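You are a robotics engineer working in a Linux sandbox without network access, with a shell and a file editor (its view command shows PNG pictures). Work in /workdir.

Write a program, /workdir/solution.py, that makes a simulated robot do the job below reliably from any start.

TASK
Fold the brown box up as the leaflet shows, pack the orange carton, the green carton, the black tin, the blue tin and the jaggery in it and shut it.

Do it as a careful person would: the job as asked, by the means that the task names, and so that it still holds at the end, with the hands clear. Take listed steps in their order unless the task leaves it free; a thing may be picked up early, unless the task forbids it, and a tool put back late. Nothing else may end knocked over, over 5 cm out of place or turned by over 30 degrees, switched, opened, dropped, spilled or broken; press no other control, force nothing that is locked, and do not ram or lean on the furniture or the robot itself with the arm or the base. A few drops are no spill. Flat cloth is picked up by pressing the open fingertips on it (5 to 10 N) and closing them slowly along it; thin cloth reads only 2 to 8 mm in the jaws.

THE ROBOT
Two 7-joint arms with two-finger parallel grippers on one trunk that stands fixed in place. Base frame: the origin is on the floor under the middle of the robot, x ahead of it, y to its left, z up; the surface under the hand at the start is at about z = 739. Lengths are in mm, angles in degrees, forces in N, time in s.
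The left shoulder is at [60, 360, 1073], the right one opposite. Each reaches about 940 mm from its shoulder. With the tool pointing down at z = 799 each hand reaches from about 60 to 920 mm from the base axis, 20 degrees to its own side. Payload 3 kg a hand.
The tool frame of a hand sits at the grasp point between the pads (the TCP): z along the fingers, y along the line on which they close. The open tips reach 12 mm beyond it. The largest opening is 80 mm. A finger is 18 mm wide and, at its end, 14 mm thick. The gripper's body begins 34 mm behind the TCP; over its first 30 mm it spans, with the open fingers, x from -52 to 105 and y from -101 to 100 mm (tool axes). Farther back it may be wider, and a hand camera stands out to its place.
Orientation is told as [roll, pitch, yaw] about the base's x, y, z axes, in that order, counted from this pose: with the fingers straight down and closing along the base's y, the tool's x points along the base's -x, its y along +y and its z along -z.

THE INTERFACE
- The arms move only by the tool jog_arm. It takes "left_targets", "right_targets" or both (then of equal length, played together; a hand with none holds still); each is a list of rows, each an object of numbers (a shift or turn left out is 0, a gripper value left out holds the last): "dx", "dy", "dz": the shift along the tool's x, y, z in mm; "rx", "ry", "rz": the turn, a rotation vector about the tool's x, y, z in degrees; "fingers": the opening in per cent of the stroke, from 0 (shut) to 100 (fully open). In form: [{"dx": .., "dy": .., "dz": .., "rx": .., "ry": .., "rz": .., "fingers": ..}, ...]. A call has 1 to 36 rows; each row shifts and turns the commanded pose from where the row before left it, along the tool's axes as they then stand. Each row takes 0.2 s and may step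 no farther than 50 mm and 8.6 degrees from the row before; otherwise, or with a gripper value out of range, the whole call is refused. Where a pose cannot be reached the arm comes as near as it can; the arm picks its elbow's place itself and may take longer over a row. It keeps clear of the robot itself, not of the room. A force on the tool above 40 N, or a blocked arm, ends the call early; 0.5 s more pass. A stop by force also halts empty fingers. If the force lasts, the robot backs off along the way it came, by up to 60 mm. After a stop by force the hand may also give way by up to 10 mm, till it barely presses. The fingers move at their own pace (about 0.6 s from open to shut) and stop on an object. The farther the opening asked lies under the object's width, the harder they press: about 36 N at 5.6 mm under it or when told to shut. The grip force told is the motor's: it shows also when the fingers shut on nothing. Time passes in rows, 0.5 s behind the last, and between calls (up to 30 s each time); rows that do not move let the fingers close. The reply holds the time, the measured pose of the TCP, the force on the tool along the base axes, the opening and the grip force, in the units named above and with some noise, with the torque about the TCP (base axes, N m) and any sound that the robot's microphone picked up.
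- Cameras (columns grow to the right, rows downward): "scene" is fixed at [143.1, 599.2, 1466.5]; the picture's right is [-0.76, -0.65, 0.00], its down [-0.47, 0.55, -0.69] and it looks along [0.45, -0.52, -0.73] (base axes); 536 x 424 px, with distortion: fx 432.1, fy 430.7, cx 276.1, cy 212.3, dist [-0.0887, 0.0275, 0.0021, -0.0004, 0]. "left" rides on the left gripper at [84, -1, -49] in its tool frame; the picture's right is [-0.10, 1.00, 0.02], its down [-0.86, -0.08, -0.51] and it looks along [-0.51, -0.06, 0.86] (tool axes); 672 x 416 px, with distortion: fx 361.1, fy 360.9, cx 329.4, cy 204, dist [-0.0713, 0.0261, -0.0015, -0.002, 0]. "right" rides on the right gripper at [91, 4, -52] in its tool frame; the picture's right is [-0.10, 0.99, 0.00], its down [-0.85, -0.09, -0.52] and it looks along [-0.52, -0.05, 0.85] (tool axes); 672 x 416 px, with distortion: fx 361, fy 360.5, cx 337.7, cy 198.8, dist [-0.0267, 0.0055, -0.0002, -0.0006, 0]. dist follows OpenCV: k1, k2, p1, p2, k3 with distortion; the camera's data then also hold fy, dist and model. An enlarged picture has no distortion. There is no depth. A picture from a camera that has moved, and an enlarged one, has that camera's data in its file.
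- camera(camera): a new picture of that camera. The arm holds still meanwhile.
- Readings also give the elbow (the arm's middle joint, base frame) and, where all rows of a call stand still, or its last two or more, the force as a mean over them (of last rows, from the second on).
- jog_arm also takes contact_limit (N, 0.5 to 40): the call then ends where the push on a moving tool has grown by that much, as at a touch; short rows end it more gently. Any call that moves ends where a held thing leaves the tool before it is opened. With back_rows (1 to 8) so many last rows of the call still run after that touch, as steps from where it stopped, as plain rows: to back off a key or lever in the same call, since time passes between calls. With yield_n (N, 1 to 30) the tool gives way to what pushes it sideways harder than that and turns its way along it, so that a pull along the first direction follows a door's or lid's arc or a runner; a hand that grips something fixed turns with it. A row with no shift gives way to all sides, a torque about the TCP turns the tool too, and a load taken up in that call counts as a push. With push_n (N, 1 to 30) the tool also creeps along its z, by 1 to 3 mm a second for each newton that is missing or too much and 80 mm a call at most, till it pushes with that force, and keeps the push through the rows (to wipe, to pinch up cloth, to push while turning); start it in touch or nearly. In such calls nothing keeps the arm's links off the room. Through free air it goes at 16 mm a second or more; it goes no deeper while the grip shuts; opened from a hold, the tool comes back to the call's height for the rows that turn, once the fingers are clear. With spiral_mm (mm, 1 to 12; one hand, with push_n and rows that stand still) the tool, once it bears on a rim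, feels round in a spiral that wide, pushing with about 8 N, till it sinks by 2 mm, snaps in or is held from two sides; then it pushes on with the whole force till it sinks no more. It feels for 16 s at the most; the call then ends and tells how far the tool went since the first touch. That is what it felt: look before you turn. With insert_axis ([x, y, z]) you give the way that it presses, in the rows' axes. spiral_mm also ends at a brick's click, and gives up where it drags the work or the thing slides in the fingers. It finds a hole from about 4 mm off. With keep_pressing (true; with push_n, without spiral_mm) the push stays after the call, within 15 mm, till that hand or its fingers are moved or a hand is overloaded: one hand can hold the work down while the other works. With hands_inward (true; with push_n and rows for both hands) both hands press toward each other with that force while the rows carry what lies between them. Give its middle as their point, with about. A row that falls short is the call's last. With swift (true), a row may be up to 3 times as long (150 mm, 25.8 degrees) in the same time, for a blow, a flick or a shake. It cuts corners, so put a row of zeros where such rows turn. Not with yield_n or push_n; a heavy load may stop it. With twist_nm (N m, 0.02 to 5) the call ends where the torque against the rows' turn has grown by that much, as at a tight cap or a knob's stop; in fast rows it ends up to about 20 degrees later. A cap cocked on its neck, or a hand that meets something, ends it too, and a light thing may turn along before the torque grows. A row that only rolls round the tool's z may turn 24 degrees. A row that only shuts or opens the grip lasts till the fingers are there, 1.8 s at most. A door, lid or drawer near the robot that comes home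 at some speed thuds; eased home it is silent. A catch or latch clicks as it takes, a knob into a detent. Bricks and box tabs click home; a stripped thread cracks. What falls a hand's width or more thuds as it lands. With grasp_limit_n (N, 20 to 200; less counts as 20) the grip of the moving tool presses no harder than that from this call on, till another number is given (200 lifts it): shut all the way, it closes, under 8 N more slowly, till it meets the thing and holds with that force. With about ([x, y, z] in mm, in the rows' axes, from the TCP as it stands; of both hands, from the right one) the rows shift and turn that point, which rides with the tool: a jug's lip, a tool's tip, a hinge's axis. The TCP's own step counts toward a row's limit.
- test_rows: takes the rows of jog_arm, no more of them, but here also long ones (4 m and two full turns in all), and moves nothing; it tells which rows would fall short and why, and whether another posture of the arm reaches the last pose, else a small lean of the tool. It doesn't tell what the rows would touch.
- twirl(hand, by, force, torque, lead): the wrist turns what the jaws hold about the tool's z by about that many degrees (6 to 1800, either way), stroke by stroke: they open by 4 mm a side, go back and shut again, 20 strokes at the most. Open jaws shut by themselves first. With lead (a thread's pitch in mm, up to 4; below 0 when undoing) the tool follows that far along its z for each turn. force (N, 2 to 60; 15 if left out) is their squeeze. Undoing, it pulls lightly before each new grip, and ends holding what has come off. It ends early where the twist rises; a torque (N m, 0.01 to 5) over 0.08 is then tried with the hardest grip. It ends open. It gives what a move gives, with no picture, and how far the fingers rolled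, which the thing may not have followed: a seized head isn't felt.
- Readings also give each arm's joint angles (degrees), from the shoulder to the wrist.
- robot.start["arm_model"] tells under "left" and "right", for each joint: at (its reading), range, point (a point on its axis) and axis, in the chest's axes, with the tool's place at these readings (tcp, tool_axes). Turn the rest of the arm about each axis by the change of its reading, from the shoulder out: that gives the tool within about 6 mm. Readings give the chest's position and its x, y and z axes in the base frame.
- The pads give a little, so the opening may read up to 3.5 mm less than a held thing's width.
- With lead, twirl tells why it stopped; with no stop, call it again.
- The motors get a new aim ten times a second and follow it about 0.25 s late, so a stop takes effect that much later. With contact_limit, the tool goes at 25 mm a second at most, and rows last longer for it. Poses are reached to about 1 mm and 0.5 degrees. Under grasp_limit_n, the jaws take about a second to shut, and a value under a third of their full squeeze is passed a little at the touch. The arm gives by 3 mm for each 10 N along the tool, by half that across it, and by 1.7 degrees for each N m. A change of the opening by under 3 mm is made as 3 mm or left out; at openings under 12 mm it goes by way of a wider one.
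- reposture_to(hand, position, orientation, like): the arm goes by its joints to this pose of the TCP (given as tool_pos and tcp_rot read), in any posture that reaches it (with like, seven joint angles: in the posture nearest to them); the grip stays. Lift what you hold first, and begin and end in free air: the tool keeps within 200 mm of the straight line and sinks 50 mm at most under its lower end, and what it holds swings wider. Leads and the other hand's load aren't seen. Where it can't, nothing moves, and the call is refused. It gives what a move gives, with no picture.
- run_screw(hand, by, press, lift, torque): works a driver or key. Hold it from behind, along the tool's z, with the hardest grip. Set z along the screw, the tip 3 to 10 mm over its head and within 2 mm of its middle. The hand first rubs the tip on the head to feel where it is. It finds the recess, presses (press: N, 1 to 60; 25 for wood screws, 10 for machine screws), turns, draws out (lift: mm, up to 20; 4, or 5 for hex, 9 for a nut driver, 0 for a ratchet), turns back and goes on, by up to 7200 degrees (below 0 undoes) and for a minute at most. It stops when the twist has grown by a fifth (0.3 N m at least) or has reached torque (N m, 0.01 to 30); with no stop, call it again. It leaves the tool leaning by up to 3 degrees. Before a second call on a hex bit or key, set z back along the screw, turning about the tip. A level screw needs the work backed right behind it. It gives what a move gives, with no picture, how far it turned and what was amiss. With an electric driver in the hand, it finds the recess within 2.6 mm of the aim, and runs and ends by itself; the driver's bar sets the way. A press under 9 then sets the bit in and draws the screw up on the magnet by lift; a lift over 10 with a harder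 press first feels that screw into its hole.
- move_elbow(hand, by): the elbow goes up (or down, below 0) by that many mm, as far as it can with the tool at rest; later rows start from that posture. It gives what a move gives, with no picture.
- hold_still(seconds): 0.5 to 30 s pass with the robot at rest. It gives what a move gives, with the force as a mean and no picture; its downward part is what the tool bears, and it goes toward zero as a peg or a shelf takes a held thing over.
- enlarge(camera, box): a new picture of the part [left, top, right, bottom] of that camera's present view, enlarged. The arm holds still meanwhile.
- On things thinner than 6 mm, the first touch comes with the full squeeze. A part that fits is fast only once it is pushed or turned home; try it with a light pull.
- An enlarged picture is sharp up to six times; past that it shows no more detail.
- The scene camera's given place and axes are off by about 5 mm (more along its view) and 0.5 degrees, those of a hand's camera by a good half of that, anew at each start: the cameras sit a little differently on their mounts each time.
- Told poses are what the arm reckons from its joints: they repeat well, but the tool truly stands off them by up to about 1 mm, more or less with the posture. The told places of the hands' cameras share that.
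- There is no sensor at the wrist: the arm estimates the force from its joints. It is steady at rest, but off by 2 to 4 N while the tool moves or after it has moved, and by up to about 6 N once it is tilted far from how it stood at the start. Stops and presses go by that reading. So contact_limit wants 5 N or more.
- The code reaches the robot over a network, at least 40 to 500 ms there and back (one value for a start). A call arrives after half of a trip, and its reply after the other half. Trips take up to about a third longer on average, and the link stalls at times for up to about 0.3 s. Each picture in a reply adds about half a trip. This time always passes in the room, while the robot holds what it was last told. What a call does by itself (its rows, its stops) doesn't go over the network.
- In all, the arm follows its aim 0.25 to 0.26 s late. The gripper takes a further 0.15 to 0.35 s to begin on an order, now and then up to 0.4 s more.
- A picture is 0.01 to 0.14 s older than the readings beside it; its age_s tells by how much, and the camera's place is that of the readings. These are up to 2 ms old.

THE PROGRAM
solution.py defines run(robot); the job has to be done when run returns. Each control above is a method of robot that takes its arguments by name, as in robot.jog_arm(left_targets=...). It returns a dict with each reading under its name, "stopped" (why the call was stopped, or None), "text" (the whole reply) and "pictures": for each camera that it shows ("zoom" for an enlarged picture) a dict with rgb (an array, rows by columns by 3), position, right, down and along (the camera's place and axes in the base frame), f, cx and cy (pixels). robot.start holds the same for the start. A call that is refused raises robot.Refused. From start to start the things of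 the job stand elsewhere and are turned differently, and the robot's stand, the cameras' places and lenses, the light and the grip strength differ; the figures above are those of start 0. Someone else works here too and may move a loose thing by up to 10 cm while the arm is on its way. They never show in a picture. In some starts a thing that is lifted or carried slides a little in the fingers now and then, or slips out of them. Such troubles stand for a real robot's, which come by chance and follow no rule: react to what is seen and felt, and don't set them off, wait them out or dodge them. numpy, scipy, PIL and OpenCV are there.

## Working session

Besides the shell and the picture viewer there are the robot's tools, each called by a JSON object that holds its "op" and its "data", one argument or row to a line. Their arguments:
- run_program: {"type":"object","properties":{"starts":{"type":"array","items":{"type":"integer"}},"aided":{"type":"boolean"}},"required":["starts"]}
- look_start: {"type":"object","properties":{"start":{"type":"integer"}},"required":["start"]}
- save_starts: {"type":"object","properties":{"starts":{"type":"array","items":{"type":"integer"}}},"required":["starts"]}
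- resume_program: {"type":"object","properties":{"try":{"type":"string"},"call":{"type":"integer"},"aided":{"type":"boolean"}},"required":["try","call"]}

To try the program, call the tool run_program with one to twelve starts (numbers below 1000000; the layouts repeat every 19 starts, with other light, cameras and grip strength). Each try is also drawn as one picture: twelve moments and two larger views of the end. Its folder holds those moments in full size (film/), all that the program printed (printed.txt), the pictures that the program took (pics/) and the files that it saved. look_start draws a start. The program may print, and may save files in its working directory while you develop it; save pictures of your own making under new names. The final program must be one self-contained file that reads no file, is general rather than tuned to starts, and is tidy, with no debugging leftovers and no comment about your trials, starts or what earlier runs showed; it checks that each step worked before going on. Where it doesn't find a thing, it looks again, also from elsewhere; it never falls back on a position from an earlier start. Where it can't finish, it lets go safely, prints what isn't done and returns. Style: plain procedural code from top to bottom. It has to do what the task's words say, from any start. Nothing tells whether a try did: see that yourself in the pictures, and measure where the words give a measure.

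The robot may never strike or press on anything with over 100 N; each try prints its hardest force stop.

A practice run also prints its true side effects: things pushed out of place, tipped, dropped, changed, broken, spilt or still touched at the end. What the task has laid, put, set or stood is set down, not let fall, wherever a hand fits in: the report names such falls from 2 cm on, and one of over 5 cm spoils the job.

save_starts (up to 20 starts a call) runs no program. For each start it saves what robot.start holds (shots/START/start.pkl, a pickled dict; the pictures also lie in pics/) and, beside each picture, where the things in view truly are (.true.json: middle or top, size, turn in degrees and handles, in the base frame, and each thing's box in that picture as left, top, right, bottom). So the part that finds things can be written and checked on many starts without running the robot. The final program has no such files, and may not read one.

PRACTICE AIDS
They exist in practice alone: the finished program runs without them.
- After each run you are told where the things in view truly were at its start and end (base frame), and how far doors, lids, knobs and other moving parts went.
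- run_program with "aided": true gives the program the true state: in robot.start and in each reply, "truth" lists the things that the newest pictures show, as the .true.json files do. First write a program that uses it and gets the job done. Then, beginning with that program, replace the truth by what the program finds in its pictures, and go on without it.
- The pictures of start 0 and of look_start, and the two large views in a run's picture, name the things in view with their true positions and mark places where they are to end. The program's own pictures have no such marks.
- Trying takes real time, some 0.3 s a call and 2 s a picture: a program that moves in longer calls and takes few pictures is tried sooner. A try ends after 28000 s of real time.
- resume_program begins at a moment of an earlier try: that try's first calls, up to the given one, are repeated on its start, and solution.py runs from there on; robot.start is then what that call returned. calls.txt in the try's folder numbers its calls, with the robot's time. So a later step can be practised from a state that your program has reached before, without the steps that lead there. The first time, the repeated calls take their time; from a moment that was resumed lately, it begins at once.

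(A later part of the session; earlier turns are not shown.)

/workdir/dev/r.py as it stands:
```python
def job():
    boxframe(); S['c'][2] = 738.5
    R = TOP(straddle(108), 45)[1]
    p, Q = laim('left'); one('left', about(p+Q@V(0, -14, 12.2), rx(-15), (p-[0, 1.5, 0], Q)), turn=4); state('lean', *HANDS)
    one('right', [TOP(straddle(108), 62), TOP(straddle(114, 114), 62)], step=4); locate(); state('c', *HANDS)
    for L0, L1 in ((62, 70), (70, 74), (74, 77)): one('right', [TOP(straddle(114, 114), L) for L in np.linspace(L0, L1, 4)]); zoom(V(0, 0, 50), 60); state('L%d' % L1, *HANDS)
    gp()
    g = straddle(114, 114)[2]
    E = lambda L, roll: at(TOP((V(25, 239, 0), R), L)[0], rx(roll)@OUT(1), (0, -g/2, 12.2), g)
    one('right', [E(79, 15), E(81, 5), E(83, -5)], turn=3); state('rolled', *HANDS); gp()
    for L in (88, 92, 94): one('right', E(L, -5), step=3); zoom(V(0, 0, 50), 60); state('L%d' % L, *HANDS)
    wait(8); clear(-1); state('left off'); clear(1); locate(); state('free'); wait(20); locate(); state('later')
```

```bash
cd /workdir && ls && wc -l src/* dev/*.py && cat mk.sh && cat src/a_motion.py
```

```text
dev
mk.sh
mont.py
pics
runs
shots
solution.py
src
start0
   226 src/a_motion.py
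   231 src/b_vision.py
    48 src/dbg.py
   139 src/e_tray.py
   155 src/f_lid.py
    77 src/g_pack.py
    26 src/r.py
    17 dev/dry.py
    15 dev/e1.py
    22 dev/e10.py
    21 dev/e11.py
    25 dev/e12.py
    24 dev/e13.py
    24 dev/e14.py
    22 dev/e15.py
    14 dev/e16.py
    23 dev/e2.py
    21 dev/e3.py
    23 dev/e4.py
    33 dev/e5.py
    24 dev/e6.py
    29 dev/e7.py
    37 dev/e8.py
    24 dev/e9.py
   153 dev/f1.py
    44 dev/fake.py
    16 dev/fam.py
    58 dev/kin.py
    44 dev/layout.py
    83 dev/lib0.py
   118 dev/lib1.py
    15 dev/logs.py
    12 dev/r.py
    30 dev/r_full.py
    24 dev/r_job.py
    19 dev/scan.py
    22 dev/top.py
    10 dev/vis0.py
    27 dev/vt.py
  1975 total
cd /workdir; cat src/[a-h]_*.py src/dbg.py src/r.py > solution.py
"""Folds the mailer box in the leaflet's order, packs the five things into it and shuts it.

Places are in mm in the box's frame: the origin lies on the table under the middle of the box's floor,
x points to its right side, y toward the lid, z up. s is -1 for the left and +1 for the right hand or side.
A pose is (position, axes, opening); an opening of None leaves the fingers as they are.
"""
import functools
import re

import cv2
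import numpy as np
from scipy import ndimage
from scipy.optimize import least_squares
from scipy.spatial.transform import Rotation

LEFT, RIGHT = -1, 1
HAND = {LEFT: 'left', RIGHT: 'right'}
DOWN = np.diag([-1.0, 1.0, -1.0])
TIP = 12.2                                          # the fingertips' reach beyond the TCP
UPRIGHT_POSTURE = {LEFT: [-93, 28, 85, 142, -42, 44, -56], RIGHT: [-19, 20, 51, 128, -23, 42, -52]}  # joint angles that keep the elbows apart
LEVEL_POSTURE = [20, 55, -15, 95, 100, 100, 75]     # joint angles for a hand that points across the box

SETTING_TIME = 8                                    # how long a crease is held bent, so that it takes a set
LID_SLOPE, FLAP_SLOPE, REST_SLOPE = 55, 82, 48      # how steep the lid stands while its wings and its flap are bent

DIRECTIONS = 12
FAINT_EDGE = 0.012

state = {'mounts': {}}


# ---------------------------------------------------------------- geometry

def vec(*values):
    return np.array(values, float)


def sind(angle):
    return np.sin(np.radians(angle))


def cosd(angle):
    return np.cos(np.radians(angle))


def turn(axis, angle):
    return cv2.Rodrigues(vec(*axis) * np.radians(angle))[0]


def rx(angle):
    return turn((1, 0, 0), angle)


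def ry(angle):
    return turn((0, 1, 0), angle)


def rz(angle):
    return turn((0, 0, 1), angle)


def ramp(first, last, step):
    return np.linspace(first, last, int(np.ceil(abs(last - first) / step)) + 1)


def at(place, axes, point=(0, 0, 0), opening=None):
    """The pose that puts a point of the tool at a place."""
    return vec(*place) - axes @ vec(*point), axes, opening


def about(pivot, rotation, pose):
    return vec(*pivot) + rotation @ (pose[0] - vec(*pivot)), rotation @ pose[1], pose[2]


def shifted(pose, x=0, y=0, z=0):
    return pose[0] + vec(x, y, z), pose[1], pose[2]


def with_opening(pose, opening):
    return pose[0], pose[1], opening


def outward(s, lean=0):
    """Axes of a hand that points down and closes along y, with its camera and its lean to side s."""
    return ry(s * lean) @ rz(90 + 90 * s) @ DOWN


def on_face(angle, radius):
    """Along and across the flat card: a point on the outer face of a panel that is bent by angle."""
    return radius * cosd(angle) + 1.5 * sind(angle), radius * sind(angle) - 1.5 * cosd(angle)


def to_base(pose):
    return state['origin'] + rz(state['yaw']) @ pose[0], rz(state['yaw']) @ pose[1], pose[2]


def to_box(pose):
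    return rz(-state['yaw']) @ (pose[0] - state['origin']), rz(-state['yaw']) @ pose[1], pose[2]


# ---------------------------------------------------------------- motion

def require(condition, trouble):
    if not condition:
        raise RuntimeError(trouble)


def call(control, **arguments):
    reply = getattr(state['robot'], control)(**arguments)
    if 'left_tool_pos' in reply:
        state['reply'] = reply
    state['clicks'] += sum(line.count('click') for line in reply['text'].split('\n') if line.startswith('heard'))
    return reply


def reading(s, name):
    return np.array(state['reply'][HAND[s] + '_' + name], float)


def measured(s):
    axes = Rotation.from_euler('xyz', reading(s, 'tcp_rot'), degrees=True).as_matrix() @ DOWN
    return to_box((reading(s, 'tool_pos'), axes, None))


def aim(s):
    return to_box(state['aim'][s])


def cut_up(ways, step, swing):
    """Cuts the ways of the hands into equally many short steps."""
    steps, now = {s: [] for s in ways}, {s: aim(s) for s in ways}
    for k in range(max(map(len, ways.values()))):
        goal = {s: way[min(k, len(way) - 1)] for s, way in ways.items()}
        shift = {s: goal[s][0] - now[s][0] for s in ways}
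        spin = {s: Rotation.from_matrix(now[s][1].T @ goal[s][1]).as_rotvec(degrees=True) for s in ways}
        count = 1 + int(max(max(np.linalg.norm(shift[s]) / step, np.linalg.norm(spin[s]) / swing) for s in ways) * 0.999)
        for s in ways:
            steps[s] += [(now[s][0] + shift[s] * part, now[s][1] @ turn(spin[s], part), goal[s][2])
                         for part in np.arange(1, count + 1) / count]
        now = goal
    return steps


def as_rows(start, steps):
    rows = []
    for (place, axes, _), (next_place, next_axes, opening) in zip([start] + steps, steps):
        change = np.r_[axes.T @ (next_place - place), Rotation.from_matrix(axes.T @ next_axes).as_rotvec(degrees=True)]
        rows.append(dict(zip(('dx', 'dy', 'dz', 'rx', 'ry', 'rz'), change.tolist())))
        if opening is not None:
            rows[-1]['fingers'] = float(np.clip(opening / 0.8, 0, 100))
    return rows


def move_hands(ways, step=40, swing=8, rewind=1, **options):
    """Moves the hands along their ways. Returns False where a touch that was asked for ended the move."""
    ways = {s: way if isinstance(way, list) else [way] for s, way in ways.items()}
    while all(ways.values()):
        ways, done = cut_up(ways, step, swing), 36
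        reply = call('jog_arm', **{HAND[s] + '_targets': as_rows(aim(s), ways[s][:done]) for s in ways}, **options)
        for s in ways:
            state['aim'][s] = to_base(ways[s][:done][-1])
        trouble = reply['stopped'] or ('a pose was out of reach' if 'out of reach' in reply['text'] else None)
        if trouble:
            # A stop makes both hands give way, so the hand at rest is sent back to its place too.
            count = max(map(len, ways.values()))
            for s in HAND:
                ways.setdefault(s, [with_opening(aim(s), None)] * count)
                state['aim'][s] = to_base(measured(s))
            if 'left the tool' in trouble:
                done = int(re.search(r'row (\d+)', trouble + ' row 36').group(1))
                done, rewind = max(0, min(done, count) - rewind), rewind // 2
            elif reply['stopped'] and 'contact_limit' in options:
                return False
            else:
                raise RuntimeError(trouble)
        ways = {s: way[done:] for s, way in ways.items()}
    return True


def move(s, way, **options):
    return move_hands({s: way}, **options)


def set_fingers(s, opening, **options):
    move(s, with_opening(aim(s), opening), **options)
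    return float(reading(s, 'opening'))


def wait(seconds):
    call('hold_still', seconds=seconds)


def repose(s, pose, posture):
    """Takes the arm by its joints to a pose in free air."""
    place, axes, _ = to_base(pose)
    angles = Rotation.from_matrix(axes @ DOWN).as_euler('xyz', degrees=True)
    call('reposture_to', hand=HAND[s], position=place.tolist(), orientation=angles.tolist(), like=posture)
    state['aim'][s] = to_base(pose)


def raised(pose, height):
    return shifted(pose, z=max(0, height - pose[0][2]))


def reach(s, pose, height=110):
    """Goes up, across at a safe height and slowly down to a pose."""
    move(s, [raised(with_opening(aim(s), None), height), raised(pose, height)])
    move(s, pose, step=15)


def take_posture(s, posture=None):
    """Takes a hand beside the box, pointing down, and swings its elbow outward."""
    beside = to_box((vec(520, state['origin'][1] - s * 240, state['origin'][2] + 170), rz(-80) @ outward(s), 80))
    move(s, (beside[0], aim(s)[1], 80) if aim(s)[1][2, 2] > -0.5 else beside)
    repose(s, beside, posture or UPRIGHT_POSTURE[s])


def withdraw(s):
    """Lifts a hand out of the work and takes it to where its camera overlooks the box."""
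    here, lookout = with_opening(aim(s), None), (vec(s * 140, 50, 280), outward(s), 80)
    if here[0][2] < 270:
        move(s, [shifted(here, z=10), shifted(here, z=25), raised(shifted(here, z=25), 130)])
        take_posture(s)
    move(s, [raised(aim(s), 240), lookout])
```

```bash
cd /workdir && cat src/b_vision.py
```

```text
# ---------------------------------------------------------------- pictures

def ridges(energy, across, along):
    """How strongly a line runs through each pixel, for each of DIRECTIONS directions."""
    y, x = np.mgrid[-9:10, -9:10]
    maps = []
    for angle in np.arange(DIRECTIONS) * 180 / DIRECTIONS:
        side = (y * cosd(angle) - x * sind(angle)) / across
        bell = np.exp(-(side ** 2 + ((x * cosd(angle) + y * sind(angle)) / along) ** 2) / 2)
        kernel = bell * ((side ** 2 * bell).sum() / bell.sum() - side ** 2)
        maps.append(cv2.filter2D(energy, -1, kernel / kernel[kernel > 0].sum()))
    return np.maximum(maps, 0)


def direction_of(tangents):
    return np.rint(np.arctan2(tangents[..., 1], tangents[..., 0]) / np.pi * DIRECTIONS).astype(int) % DIRECTIONS


def as_view(camera, picture):
    view = dict(picture, camera=camera, rgb=np.asarray(picture['rgb'], np.float32))
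    shades = cv2.GaussianBlur(np.log(view['rgb'] + 25), (0, 0), 0.6)
    slopes = cv2.Sobel(shades, -1, 1, 0) ** 2 + cv2.Sobel(shades, -1, 0, 1) ** 2
    view['energy'] = np.sqrt(slopes.mean(axis=2)) / 8
    view['ridges'] = ridges(view['energy'], 1.8, 4)
    return view


def photograph(camera):
    return as_view(camera, call('camera', camera=camera)['pictures'][camera])


def camera_pose(view):
    """The camera's place and axes, corrected for how it truly sits on its mount."""
    error = state['mounts'].get(view['camera'], np.zeros(6))
    axes = np.array([view['right'], view['down'], view['along']], float).T
    return view['position'] + axes @ error[:3], axes @ turn(error[3:], 1)


def project(view, points):
    """Columns and rows of points in the base frame; far outside the picture for what lies beside or behind the camera."""
    eye, axes = camera_pose(view)
    local = (points - eye) @ axes
    x, y = (local[..., k] / np.maximum(local[..., 2], 1) for k in (0, 1))
    k1, k2, p1, p2, k3 = view.get('dist', np.zeros(5))
    r2 = np.minimum(x * x + y * y, 2)
    stretch = 1 + r2 * (k1 + r2 * (k2 + r2 * k3))
    return np.stack([view['cx'] + view['f'] * (x * stretch + 2 * p1 * x * y + p2 * (r2 + 2 * x * x)),
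                     view['cy'] + view.get('fy', view['f']) * (y * stretch + 2 * p2 * x * y + p1 * (r2 + 2 * y * y))], axis=-1)


def in_picture(view, pixels):
    return ((pixels > 5) & (pixels < np.array(view['energy'].shape[::-1]) - 6)).all(axis=-1)


def level_grid(middle, z, cells, pitch):
    """Points of a level square in the base frame; its columns run along x and its rows along y."""
    rows, columns = np.mgrid[-cells:cells + 1, -cells:cells + 1] * pitch
    return np.stack([middle[0] + columns, middle[1] + rows, np.full(rows.shape, z)], axis=-1)


def from_above(view, image, grid, outside=0):
    pixels = np.clip(project(view, grid), -100, 5000).astype(np.float32)
    return cv2.remap(image, pixels, None, cv2.INTER_LINEAR, borderValue=(outside,) * 3)


def certainty(ridge):
    return ridge ** 2 / (ridge ** 2 + FAINT_EDGE ** 2)


def edge_profiles(view, points, tangents, offsets):
    """The pixels of an edge's points, the picture's directions across it and the ridge at some offsets across it."""
    pixels = project(view, points)
    along = project(view, points + tangents) - pixels
    across = along[:, ::-1] * (-1, 1) / (np.linalg.norm(along, axis=1, keepdims=True) + 1e-9)
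    spots = pixels[:, None] + across[:, None] * np.asarray(offsets)[:, None]
    layers = np.broadcast_to(direction_of(along)[:, None], spots.shape[:2])
    return pixels, across, ndimage.map_coordinates(view['ridges'], [layers, spots[..., 1], spots[..., 0]], order=1)


# ---------------------------------------------------------------- the box's shape

def cut_pattern():
    """Each panel's parent and its outline on the flat blank, which begins and ends on its crease."""
    def mirrored(*half):
        return list(half) + [(-x, y) for x, y in half[::-1]]

    panels = {'floor': (None, mirrored((91.5, -79), (91.5, 79))),
              'front wall': ('floor', mirrored((93, -79), (93, -128.8))),
              'wall top': ('front wall', mirrored((90, -128.8), (90, -135.3))),
              'inner wall': ('wall top', mirrored((88.5, -135.3), (88.5, -183.6), (68, -183.6), (68, -186.5), (33.5, -186.5), (33.5, -183.6))),
              'back wall': ('floor', mirrored((91.3, 79), (91.3, 129.2))),
              'lid': ('back wall', mirrored((87, 129.2), (87, 277.3))),
              'lid flap': ('lid', mirrored((81, 277.3), (69.7, 318.5)))}
    wing = np.array([(87, 137), (94, 138), (103, 143.5), (111.5, 152), (120, 165), (128, 182.5), (128, 255), (87, 271)])
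    ear = np.array([(94.5, 75.8), (94.5, 135), (129.7, 135), (139.4, 116), (139.4, 75.8)])
    for s, side in HAND.items():
        panels[side + ' side'] = 'floor', np.array([(91.5, -75.8), (141.7, -75.8), (141.7, 75.8), (91.5, 75.8)]) * (s, 1)
        panels[side + ' front ear'] = side + ' side', ear * (s, -1)
        panels[side + ' back ear'] = side + ' side', ear * (s, 1)
        panels[side + ' lid wing'] = 'lid', wing * (s, 1)
    return {name: (parent, np.array([(x, y, 1.5) for x, y in outline])) for name, (parent, outline) in panels.items()}


def chart_cell(points):
    """Where points of the flat blank lie in its chart of half millimetres."""
    return np.clip(np.rint(points[..., :2] * 2 + 400), 0, 1099).astype(np.int32)


@functools.cache
def box_model():
    """The panels with their creases, a chart that tells the panel at each point, and points along all edges."""
    panels, chart, edges = [], np.full((1100, 1100), 255, np.uint8), []
    for index, (name, (parent, outline)) in enumerate(cut_pattern().items()):
        cv2.fillPoly(chart, [chart_cell(outline)], index)
        sense = np.sign(cv2.contourArea(outline[:, :2].astype(np.float32), oriented=True))
        for k, (first, last) in enumerate(zip(np.roll(outline, 1, axis=0), outline)):
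            length = np.linalg.norm(last - first)
            tangent, count = sense * (last - first) / length, int(length / 9)
            if k == 0:
                panels.append((name, parent, first, tangent))
            edges += [(index, k == 0, first + (last - first) * (n + 0.5) / count, tangent) for n in range(count)]
    owner, crease, points, tangents = map(np.array, zip(*edges))
    beyond = chart_cell(points + np.cross(tangents, (0, 0, 0.8)))
    used = (owner > 0) & (crease | (chart[beyond[:, 1], beyond[:, 0]] == 255))
    return panels, chart, owner[used], crease[used], points[used], tangents[used]


def panel_frames(box):
    """The turn and the shift that take each panel from the flat blank to its place in the base frame."""
    frames = {None: (rz(box['yaw']), vec(box['x'], box['y'], box['z']))}
    for name, parent, pivot, axis in box_model()[0]:
        axes = frames[parent][0] @ turn(axis, box.get(name, 0))
        frames[name] = axes, frames[parent][1] + (frames[parent][0] - axes) @ pivot
    return map(np.array, zip(*list(frames.values())[1:]))


def box_edges(box, views):
    """For each view, the points and the directions of the box's edges as its camera sees them."""
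    panels, _, owner, crease, flat, tangents = box_model()
    axes, shifts = panel_frames(box)
    half = vec(*[box.get(panel[0], 0) for panel in panels])[owner, None] / 2
    points = np.einsum('nij,nj->ni', axes[owner], flat) + shifts[owner]
    tangents, normals = np.einsum('nij,nj->ni', axes[owner], tangents), axes[owner, :, 2]
    outwards = np.cross(tangents, normals)
    for view in views:
        rays = camera_pose(view)[0] - points
        near_face = np.sign((rays * normals).sum(axis=1)) * ((rays * outwards).sum(axis=1) < 0)
        yield points + 1.5 * np.where(crease[:, None], sind(half) * outwards - cosd(half) * normals, near_face[:, None] * normals), tangents


def showing(box, view, points):
    """Which of the edges' points are neither hidden by a panel nor on a crease too flat to show."""
    panels, chart, owner, crease = box_model()[:4]
    axes, shifts = panel_frames(box)
    starts = (points - shifts[:, None]) @ axes
    rays = (camera_pose(view)[0] - points) @ axes
    part = (1.5 - starts[..., 2]) / (rays[..., 2] + 1e-9)
    cells = chart_cell(starts + part[..., None] * rays)
    hidden = (part > 0.001) & (part < 1) & (chart[cells[..., 1], cells[..., 0]] == np.arange(len(panels))[:, None])
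    bent = vec(*[box.get(panel[0], 0) for panel in panels])[owner] > 40
    return in_picture(view, project(view, points)) & ~hidden.any(axis=0) & (bent | ~crease)


def edge_marks(box, views):
    """How surely each edge point that should show is there in the pictures."""
    marks = []
    for view, (points, tangents) in zip(views, box_edges(box, views)):
        seen = showing(box, view, points)
        marks.append(certainty((edge_profiles(view, points[seen], tangents[seen], (-1.5, 0, 1.5))[2] * (0.6, 1, 0.6)).max(axis=1)))
    return np.concatenate(marks)


def merit(box, views):
    return (edge_marks(box, views) - 0.35).sum()


def search_box(box, views, span, swing):
    """The place within span and the turn within swing at which the box's level edges match the pictures best."""
    pitch, rim = 2.5, 140
    cells = int(span / pitch)
    home = vec(box['x'], box['y'], box['z'])
    samples = []
    for view, (points, tangents) in zip(views, box_edges(box, views)):
        seen = (showing(box, view, points) | ~in_picture(view, project(view, points))) & (np.abs(tangents[:, 2]) < 0.4)
        levels = np.rint((points[:, 2] - home[2] - 2) / 8) * 8 + 2
        for level in np.unique(levels[seen]):
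            chosen = seen & (levels == level)
            if chosen.sum() > 5:
                grid = level_grid(home, points[chosen, 2].mean(), cells + rim, pitch)
                maps = certainty(ridges(from_above(view, cv2.GaussianBlur(view['energy'], (0, 0), 1), grid), 1.4, 3))
                samples.append((maps, points[chosen] - home, tangents[chosen]))
    best = -1, box
    for angle in ramp(-swing, swing, 1):
        score = np.zeros((2 * cells + 1, 2 * cells + 1), np.float32)
        for maps, offsets, tangents in samples:
            corners = np.rint(offsets @ rz(angle).T / pitch).astype(int) + rim
            for (column, row, _), direction in zip(corners, direction_of(tangents @ rz(angle).T)):
                score += maps[direction, row:row + len(score), column:column + len(score)]
        _, top, _, (column, row) = cv2.minMaxLoc(score)
        if top > best[0]:
            best = top, dict(box, x=home[0] + (column - cells) * pitch, y=home[1] + (row - cells) * pitch, yaw=box['yaw'] + angle)
    return best[1]


def fit_box(box, views, free, spans=(5, 3, 2), cameras=()):
    """Draws the box's edges onto those in the pictures by its free values, and by the named cameras' mounts."""
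    def unpack(values):
        state['mounts'].update(zip(cameras, values[len(free):].reshape(-1, 6)))
        return dict(box, **dict(zip(free, values)))

    def misses(values):
        edges = box_edges(unpack(values), views)
        return np.concatenate([((project(view, points[seen]) - targets) * pull).sum(axis=1)
                               for view, (points, _), (seen, targets, pull) in zip(views, edges, matches)] + [(values - usual) / leeway])

    values = np.concatenate([[box[name] for name in free]] + [state['mounts'].get(camera, np.zeros(6)) for camera in cameras])
    usual = np.r_[values[:len(free)], np.zeros(6 * len(cameras))]
    leeway = np.r_[np.full(len(free), 6), (8, 8, 8, 1, 1, 1) * len(cameras)]
    for span in spans:
        offsets, matches, guess = ramp(-span, span, 0.25), [], unpack(values)
        for view, (points, tangents) in zip(views, box_edges(guess, views)):
            seen = showing(guess, view, points)
            pixels, across, profiles = edge_profiles(view, points[seen], tangents[seen], offsets)
            peaks = profiles.max(axis=1, keepdims=True)
            crests = np.maximum(profiles - 0.7 * peaks, 1e-9)
            weights = certainty(peaks) * (peaks > profiles[:, [0, -1]].max(axis=1, keepdims=True))
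            matches.append((seen, pixels + across * (crests @ offsets / crests.sum(axis=1))[:, None], across * weights))
        values = least_squares(misses, values, loss='cauchy', f_scale=span / 3, x_scale=leeway, max_nfev=8).x
    return unpack(values)
```

```bash
cd /workdir && cat src/e_tray.py src/f_lid.py
```

```text
# ---------------------------------------------------------------- folding the tray

def heel(s, x, y, z, lean, opening=60):
    """The outer edge of the fingertips at a place on side s."""
    return at((s * x, y, z), outward(s, lean), (9, 0, TIP), opening)


def toe(s, x, y, z, lean, up=0):
    """The inner flank of the fingers, so far up from their tips, at a place on side s."""
    return at((s * x, y, z), outward(s, lean), (-9, 0, TIP - up), 60)


def hold_down(s, x, y, lean=15):
    reach(s, heel(s, x, y, 12, lean, 75))
    move(s, heel(s, x, y, -2.5, lean, 75), step=3)


def crease_right_side():
    """Holds the right side down and lifts the blank by its left edge, so that the right side stays a little raised."""
    def edge(angle, radius, z=0):
        return at((91.5 - radius * cosd(angle), 15, z + radius * sind(angle)), ry(-2.5) @ rz(90) @ DOWN, (0, 35, TIP), 70)

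    hold_down(RIGHT, 118, 15)
    reach(LEFT, edge(0, 243, 15))
    move(LEFT, [edge(0, 243, 5), edge(0, 239), edge(0, 234), edge(0, 227)])
    move(LEFT, [edge(angle, 227) for angle in ramp(1, 36, 1)])
    wait(5)
    move(LEFT, [edge(angle, 227) for angle in ramp(35, 10, 2)] + [edge(10, 245)])


def crease_left_side():
    """Holds the left side down and lifts the blank by its raised right edge."""
    def edge(angle):
        return toe(RIGHT, 228 * cosd(angle) - 91.5, 15, 228 * sind(angle), min(3 + 3 * angle, 34 - 0.4 * angle), min(5 + angle, 12))

    hold_down(LEFT, 118, 15)
    reach(RIGHT, heel(RIGHT, 175, 15, 1.5, 12))
    move(RIGHT, [edge(angle) for angle in (3, 4, 6, 8, *ramp(10, 50, 4))], step=12)
    wait(5)
    move(RIGHT, [edge(angle) for angle in ramp(50, 10, 4)] + [heel(RIGHT, 190, 15, 30, 20)])


def fold_side(s, extra):
    """Bends a side well past upright, so that it springs back to upright."""
    def push(angle):
        up = min(13, 6.5 + angle / 10)
        radius, up, lead = (50.2, up, 2) if angle < 65 else (50.2 - up, 0, 0)
        x, z = on_face(angle, radius)
        return toe(s, 91.5 + x - lead, 0, 1.5 + z, np.interp(angle, (15, 28, 90, 140), (12, 25, 25, 15)), up)

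    hold_down(-s, 45, 10 - 10 * s)
    reach(s, heel(s, 175, 0, 1.5, 12))
    move(s, [push(angle) for angle in ramp(15, 160 + extra, 5)], step=8)
    wait(SETTING_TIME)
    move(s, [push(angle) for angle in ramp(160, 70, 10)] + [heel(s, 150, 0, 40, 20)])


def fold_ear(hand, s, end, extra):
    """Sweeps an ear inward with shut fingers. end is -1 at the front and +1 at the back."""
    corners = np.array([(x, k * y, z) for x in (-9, 9) for k in (-1, 1) for y, z in ((14, TIP), (19, -10))])

    def push(angle):
        along, normal = vec(-s * sind(angle), end * cosd(angle), 0), vec(s * cosd(angle), end * sind(angle), 0)
        axes = ry(s * np.interp(angle, (60, 120), (14, 0))) @ rx(np.interp(angle, (0, 60, 90, 120), (0, 10, 10, 0)) * (end < 0)) @ outward(hand)
        body = corners @ axes.T
        place = (vec(s * 91.5, end * 75.8, np.interp(angle, (0, 90, 130), (7, 8, 12)) - body[:, 2].min())
                 + (np.interp(angle, (20, 90), (52, 42)) - TIP * axes[:, 2] @ along) * along + (1.5 - (body @ normal).min()) * normal)
        return place, axes, 0

    last = 155 + extra
    move(hand, (vec(hand * 100, end * 130, 130), outward(hand), 0))
    reach(hand, push(-55), 80)
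    move(hand, [push(angle) for angle in ramp(-45, last, 7)])
    wait(SETTING_TIME)
    move(hand, [push(angle) for angle in ramp(last, 70, 12)] + [shifted(push(70), z=55), shifted(push(70), x=90 * (hand != s), z=60)])


def side_grip(y, z, roll, pitch=0, opening=0):
    """The right hand on the right side wall, with the box tipped forward by pitch."""
    return about((0, -80, 0.5), rx(pitch), at((91.5, y, z), rx(roll) @ rz(-90) @ DOWN, (0, 0, TIP), opening))


def take_side(*grip):
    reach(RIGHT, side_grip(*grip, opening=40))
    require(set_fingers(RIGHT, 0) > 1, 'the side wall is not between the fingers')


def crease_front():
    """Tips the box forward over the front crease, so that the front wall stays a little raised."""
    grip = (-42, 9, 0)
    take_side(*grip)
    move(RIGHT, [side_grip(*grip, pitch) for pitch in ramp(6, 42, 6)])
    wait(5)
    move(RIGHT, [side_grip(*grip, pitch) for pitch in ramp(42, 0, 7)])
    set_fingers(RIGHT, 40)


def raise_front():
    """Lifts the front wall upright and bends its upper half inward."""
    def push(y, z, roll, up=0):
        return at((53, y, z), rx(roll) @ outward(RIGHT), (0, 25, TIP - up), 50)

    def lift(angle):
        radius = np.interp(angle, (40, 70), (103, 106))
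        return push(-79 - radius * cosd(angle) - 1.5 * sind(angle), radius * sind(angle),
                    np.interp(angle, (50, 90), (18, 5)), np.clip((radius * sind(angle) - 6) / 0.95, 0, 15))

    def bend(angle):
        return push(-80.5 + 38 * sind(angle), 52 + 36 * cosd(angle), 5)

    reach(RIGHT, push(-205, 6, 18))
    move(RIGHT, [lift(angle) for angle in ramp(10, 90, 4)] + [bend(angle) for angle in ramp(10, 90, 10)], step=8)
    wait(3)
    move(RIGHT, [bend(angle) for angle in ramp(80, 30, 10)] + [push(-110, 80, 5), push(-125, 75, 5), push(-125, 115, 5)])


def roll_front():
    """Rolls the inner wall down over the ears and presses its tabs into their slots."""
    def inner_finger(y, z, opening):
        return at((51, y, z), outward(RIGHT), (0, -opening / 2, TIP), opening)

    def roll(angle):
        y, z = on_face(angle, np.interp(angle, (0, 66), (32, 46)))
        return inner_finger(y - 72.5, 51.3 - z, y + 9)

    def astride(z, opening):
        return at((51, -75.7, z), outward(RIGHT), (0, 0, TIP), opening)

    reach(RIGHT, inner_finger(-150, 62, 50), 125)
    move(RIGHT, [inner_finger(y, z, 50) for y, z in ((-110, 64), (-80, 66), (-60, 64), (-42, 54))]
         + [roll(angle) for angle in ramp(0, 30, 5)], step=5)
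    withdraw(LEFT)
    move(RIGHT, [roll(angle) for angle in ramp(30, 66, 4)] + [inner_finger(gap - 80.5, 9.5, gap) for gap in ramp(25, 10, 3)])
    set_fingers(RIGHT, 0, grasp_limit_n=20)
    move(RIGHT, astride(1, 0), step=2)
    set_fingers(RIGHT, 16, grasp_limit_n=200)
    move(RIGHT, [astride(15, 16), astride(25, 30)], step=4)


# ---------------------------------------------------------------- folding the lid

def on_lid(pose, wall, lid=0, pitch=0):
    """A pose given on the flat lid, once the back wall and the lid are bent so far and the box is tipped forward."""
    return about((0, -80, 0.5), rx(pitch), about((0, 79, 1.5), rx(wall - pitch), about((0, 129.2, 1.5), rx(lid), pose)))


def beside_lid(s, x, z, opening, pad=-1):
    """A hand that points across the flat lid, with the tip of its lower (-1) or upper (+1) pad at x and z over the card."""
    axes = np.array([[0, 1, 0], [0, 0, -s], [-s, 0, 0]], float).T
    return at((s * x, 227, 1.5 + z), axes, (0, -s * pad * opening / 2, TIP), opening)


def wing_grip(s, angle, wall=LID_SLOPE, back=0, opening=0):
    """A hand that holds a wing by its faces."""
    grip = about((s * 110, 227, 0), rz(s * 12), beside_lid(s, 110 + back, -opening / 2, opening))
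    return on_lid(about((s * 87, 0, 1.5), ry(-s * angle), grip), wall)


def flap_grip(angle, wall, back=0, opening=0):
    grip = at((20, 297, 1.5), rx(-90) @ outward(RIGHT, 38), (0, 0, TIP + back), opening)
    return on_lid(about((0, 277.3, 1.5), rx(angle), grip), wall)


def raise_back():
    """Tips the box forward to get a finger under the lid, and carries the back wall upright."""
    grip = (-45, 16, 5)
    carry = beside_lid(LEFT, 92, -1.5, 30)
    take_side(*grip)
    move(RIGHT, [side_grip(*grip, pitch) for pitch in ramp(5, 35, 5)])
    move(LEFT, (vec(-230, 60, 220), outward(LEFT), 60))
    repose(LEFT, on_lid(beside_lid(LEFT, 200, -30, 60), 35, pitch=35), LEVEL_POSTURE)
    move(LEFT, [on_lid(pose, 35, pitch=35) for pose in (beside_lid(LEFT, 92, -30, 60), carry)], step=15)
    stages = [(np.interp(k, (0, 7, 14), (35, 56, 95)), max(0, 35 - 5 * k)) for k in range(15)]
    move_hands({LEFT: [on_lid(carry, wall, pitch=pitch) for wall, pitch in stages], RIGHT: [side_grip(*grip, pitch) for _, pitch in stages]})
    wait(SETTING_TIME)
    move(LEFT, [on_lid(carry, wall) for wall in ramp(90, LID_SLOPE, 5)] + [wing_grip(LEFT, 0, back=-14, opening=3), wing_grip(LEFT, 0, opening=3)])
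    require(set_fingers(LEFT, 0) > 1, 'the left wing is not between the fingers')
    set_fingers(RIGHT, 40)
    move(RIGHT, [shifted(aim(RIGHT), z=85), (vec(250, 30, 220), outward(RIGHT), 60)])
    repose(RIGHT, on_lid(beside_lid(RIGHT, 220, 40, 60), LID_SLOPE), LEVEL_POSTURE)


def crease_wings():
    """Cranks both wings up by their faces, so that they stay a little raised."""
    move(RIGHT, [wing_grip(RIGHT, 0, back=back, opening=60) for back in (40, 0)], step=15)
    require(set_fingers(RIGHT, 0) > 1, 'the right wing is not between the fingers')
    move_hands({s: [wing_grip(s, angle) for angle in ramp(4, 68, 4)] for s in HAND})
    wait(5)
    move_hands({s: [wing_grip(s, angle) for angle in ramp(68, 30, 4)] for s in HAND})


def clasp(s, wall):
    """The lid and its doubled wing loosely between the fingers."""
    return on_lid(beside_lid(s, 45, -1.5, 15), wall)


def bend_wing(s, wall):
    """Pushes a wing well past square with the upper finger, while the lower finger comes to back the lid."""
    def push(angle):
        if angle < 90:
            return on_lid(beside_lid(s, 87 + on_face(angle, 41)[0], 41 * sind(angle) - 8, 50, 1), wall)
        x, z = on_face(angle, 33)
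        return on_lid(beside_lid(s, 87 + x, z, z + np.interp(angle, (100, 125), (17, 2)), 1), wall)

    set_fingers(s, 30)
    move(s, [wing_grip(s, 30, wall, 30, 30), on_lid(beside_lid(s, 140, 13, 50, 1), wall)], step=15)
    move(s, [push(angle) for angle in ramp(30, 145, 5)] + [clasp(s, wall)], step=8, rewind=14)


def free_wing(s, wall):
    """Opens the clasp and follows the wing's edge outward with the upper finger."""
    def follow(angle):
        x, z = on_face(angle, 41)
        return on_lid(beside_lid(s, 82 + x, z, z + np.interp(angle, (140, 160), (6, 2)), 1), wall)

    move(s, [follow(angle) for angle in ramp(160, 100, 6)], step=6)
    move(s, [on_lid(beside_lid(s, x, 52, 75, 1), wall) for x in (76, 130, 200)], step=20)


def fold_lid():
    """One hand holds the lid by a wing or by its flap while the other hand bends the next part."""
    raise_back(); peek('back')
    crease_wings(); peek('cw')
    bend_wing(RIGHT, LID_SLOPE); peek('rw')
    wait(SETTING_TIME)
    free_wing(RIGHT, LID_SLOPE); peek('rfree')
    move(LEFT, [wing_grip(LEFT, 30, wall) for wall in ramp(LID_SLOPE, FLAP_SLOPE, 4)])
    take_posture(RIGHT)
    move(RIGHT, [raised(aim(RIGHT), 290), flap_grip(0, FLAP_SLOPE, 60, 50)])
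    move(RIGHT, flap_grip(0, FLAP_SLOPE, 0, 50), step=10)
    require(set_fingers(RIGHT, 0) > 1, 'the flap is not between the fingers')
    bend_wing(LEFT, FLAP_SLOPE); peek('lw')
    stages = [(angle, np.interp(angle, (20, 92), (FLAP_SLOPE, REST_SLOPE))) for angle in ramp(4, 92, 4)]
    move_hands({RIGHT: [flap_grip(*stage) for stage in stages], LEFT: [clasp(LEFT, wall) for _, wall in stages]})
    wait(3); peek('fl')
    move(RIGHT, [flap_grip(angle, REST_SLOPE) for angle in ramp(92, 48, 5)])
    free_wing(LEFT, REST_SLOPE); peek('lfree')
    set_fingers(RIGHT, 50)
    move(RIGHT, [flap_grip(48, REST_SLOPE, 50, 50), shifted(flap_grip(48, REST_SLOPE, 70, 50), 80, -100)], step=20)


# ---------------------------------------------------------------- shutting

def astride_corner(flap, lid):
    """The right hand with one fingertip on the lid and the other on the flap."""
    y, z = on_face(flap, 24)
    rear, front = vec(10, 239, 0), vec(10, 277.3 + y, 1.5 + z)
    opening = np.linalg.norm(front - rear)
    axes = rx(np.degrees(np.arctan2(front[2], front[1] - rear[1])) - 180) @ outward(RIGHT)
    return on_lid(at(rear, axes, (0, -opening / 2, TIP), opening), 90, lid)


def lid_press(lid, roll, opening):
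    """The rear fingertip of the right hand on the lid."""
    return at(on_lid((vec(10, 239, 0), DOWN, None), 90, lid)[0], rx(roll) @ outward(RIGHT), (0, -opening / 2, TIP), opening)


def wall_stop(end, x, y, z):
    """Two fingertips side by side outside the front (-1) or back (+1) wall, with the hand leaning away from the box."""
    return at((x, end * y, z), rx(-35 if end > 0 else 18) @ rz(-end * 90) @ DOWN, (-9, 0, TIP), 70)


def prop(x, wall, lid=0):
    """The shut fingers of the left hand across the outside of the lid."""
    behind = 21 * abs(cosd(wall + lid - 70)) + 9 * abs(sind(wall + lid - 70))
    return at(on_lid((vec(-x, 250, -behind), DOWN, None), wall, lid)[0], on_lid(beside_lid(LEFT, 0, 0, 0), 70)[1], (0, 0, TIP), 0)


def shut_lid():
    low = min(state['folds']['back wall'] + state['folds']['lid'] * 0.7, 80) - 8
    move(LEFT, (vec(-230, 60, 220), outward(LEFT), 0))
    repose(LEFT, prop(200, 55), LEVEL_POSTURE)
    reach(RIGHT, wall_stop(-1, -30, 100, 30))
    move(RIGHT, wall_stop(-1, -30, 81, 30), step=6)
    move(LEFT, [prop(130, low), prop(52, low)], step=20)
    move(LEFT, [prop(52, wall) for wall in ramp(low, 90, 4)] + [prop(52, 90, lid) for lid in ramp(4, 48, 4)]); peek('over')
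    wait(2)
    move(RIGHT, [wall_stop(-1, -30, 110, 35), wall_stop(-1, 0, 130, 170)]); peek('free'); DBG['tag'] = 'propped'; call('camera', camera='right'); DBG['tag'] = None
    reach(RIGHT, shifted(lid_press(47, -25, 80), z=15), 200)
    move(RIGHT, lid_press(48, -25, 80), step=5); peek('on')
    move(LEFT, [prop(52, 90, 42), prop(130, 90, 42), prop(230, 90, 42)], step=25)
    move(RIGHT, [lid_press(lid, roll, 80) for lid, roll in ((55, -20), (60, -10))], step=5); peek('L60')
    take_posture(LEFT)
    move(RIGHT, astride_corner(70, 60), step=5, swing=4)
    move(LEFT, wall_stop(1, -165, 130, 200)); peek('astride')
    reach(LEFT, wall_stop(1, -15, 110, 45), 130)
    move(LEFT, wall_stop(1, -15, 78.5, 45), step=6); peek('stop')
    move(RIGHT, [astride_corner(flap, 62) for flap in ramp(80, 115, 8)], step=5, swing=4); peek('c')
    for l in (70, 73, 76): move(RIGHT, astride_corner(115, l), step=4); peek('L%d' % l)
    opening = aim(RIGHT)[2]
    move(RIGHT, [lid_press(lid, roll, opening) for lid, roll in ((78, 15), (80, 5), (82, 0), (89.5, -3))], step=3, swing=3); peek('shut')
    wait(SETTING_TIME)
    move(LEFT, [wall_stop(1, -15, 110, 50), wall_stop(1, -15, 130, 130), wall_stop(1, -165, 130, 200)])
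```

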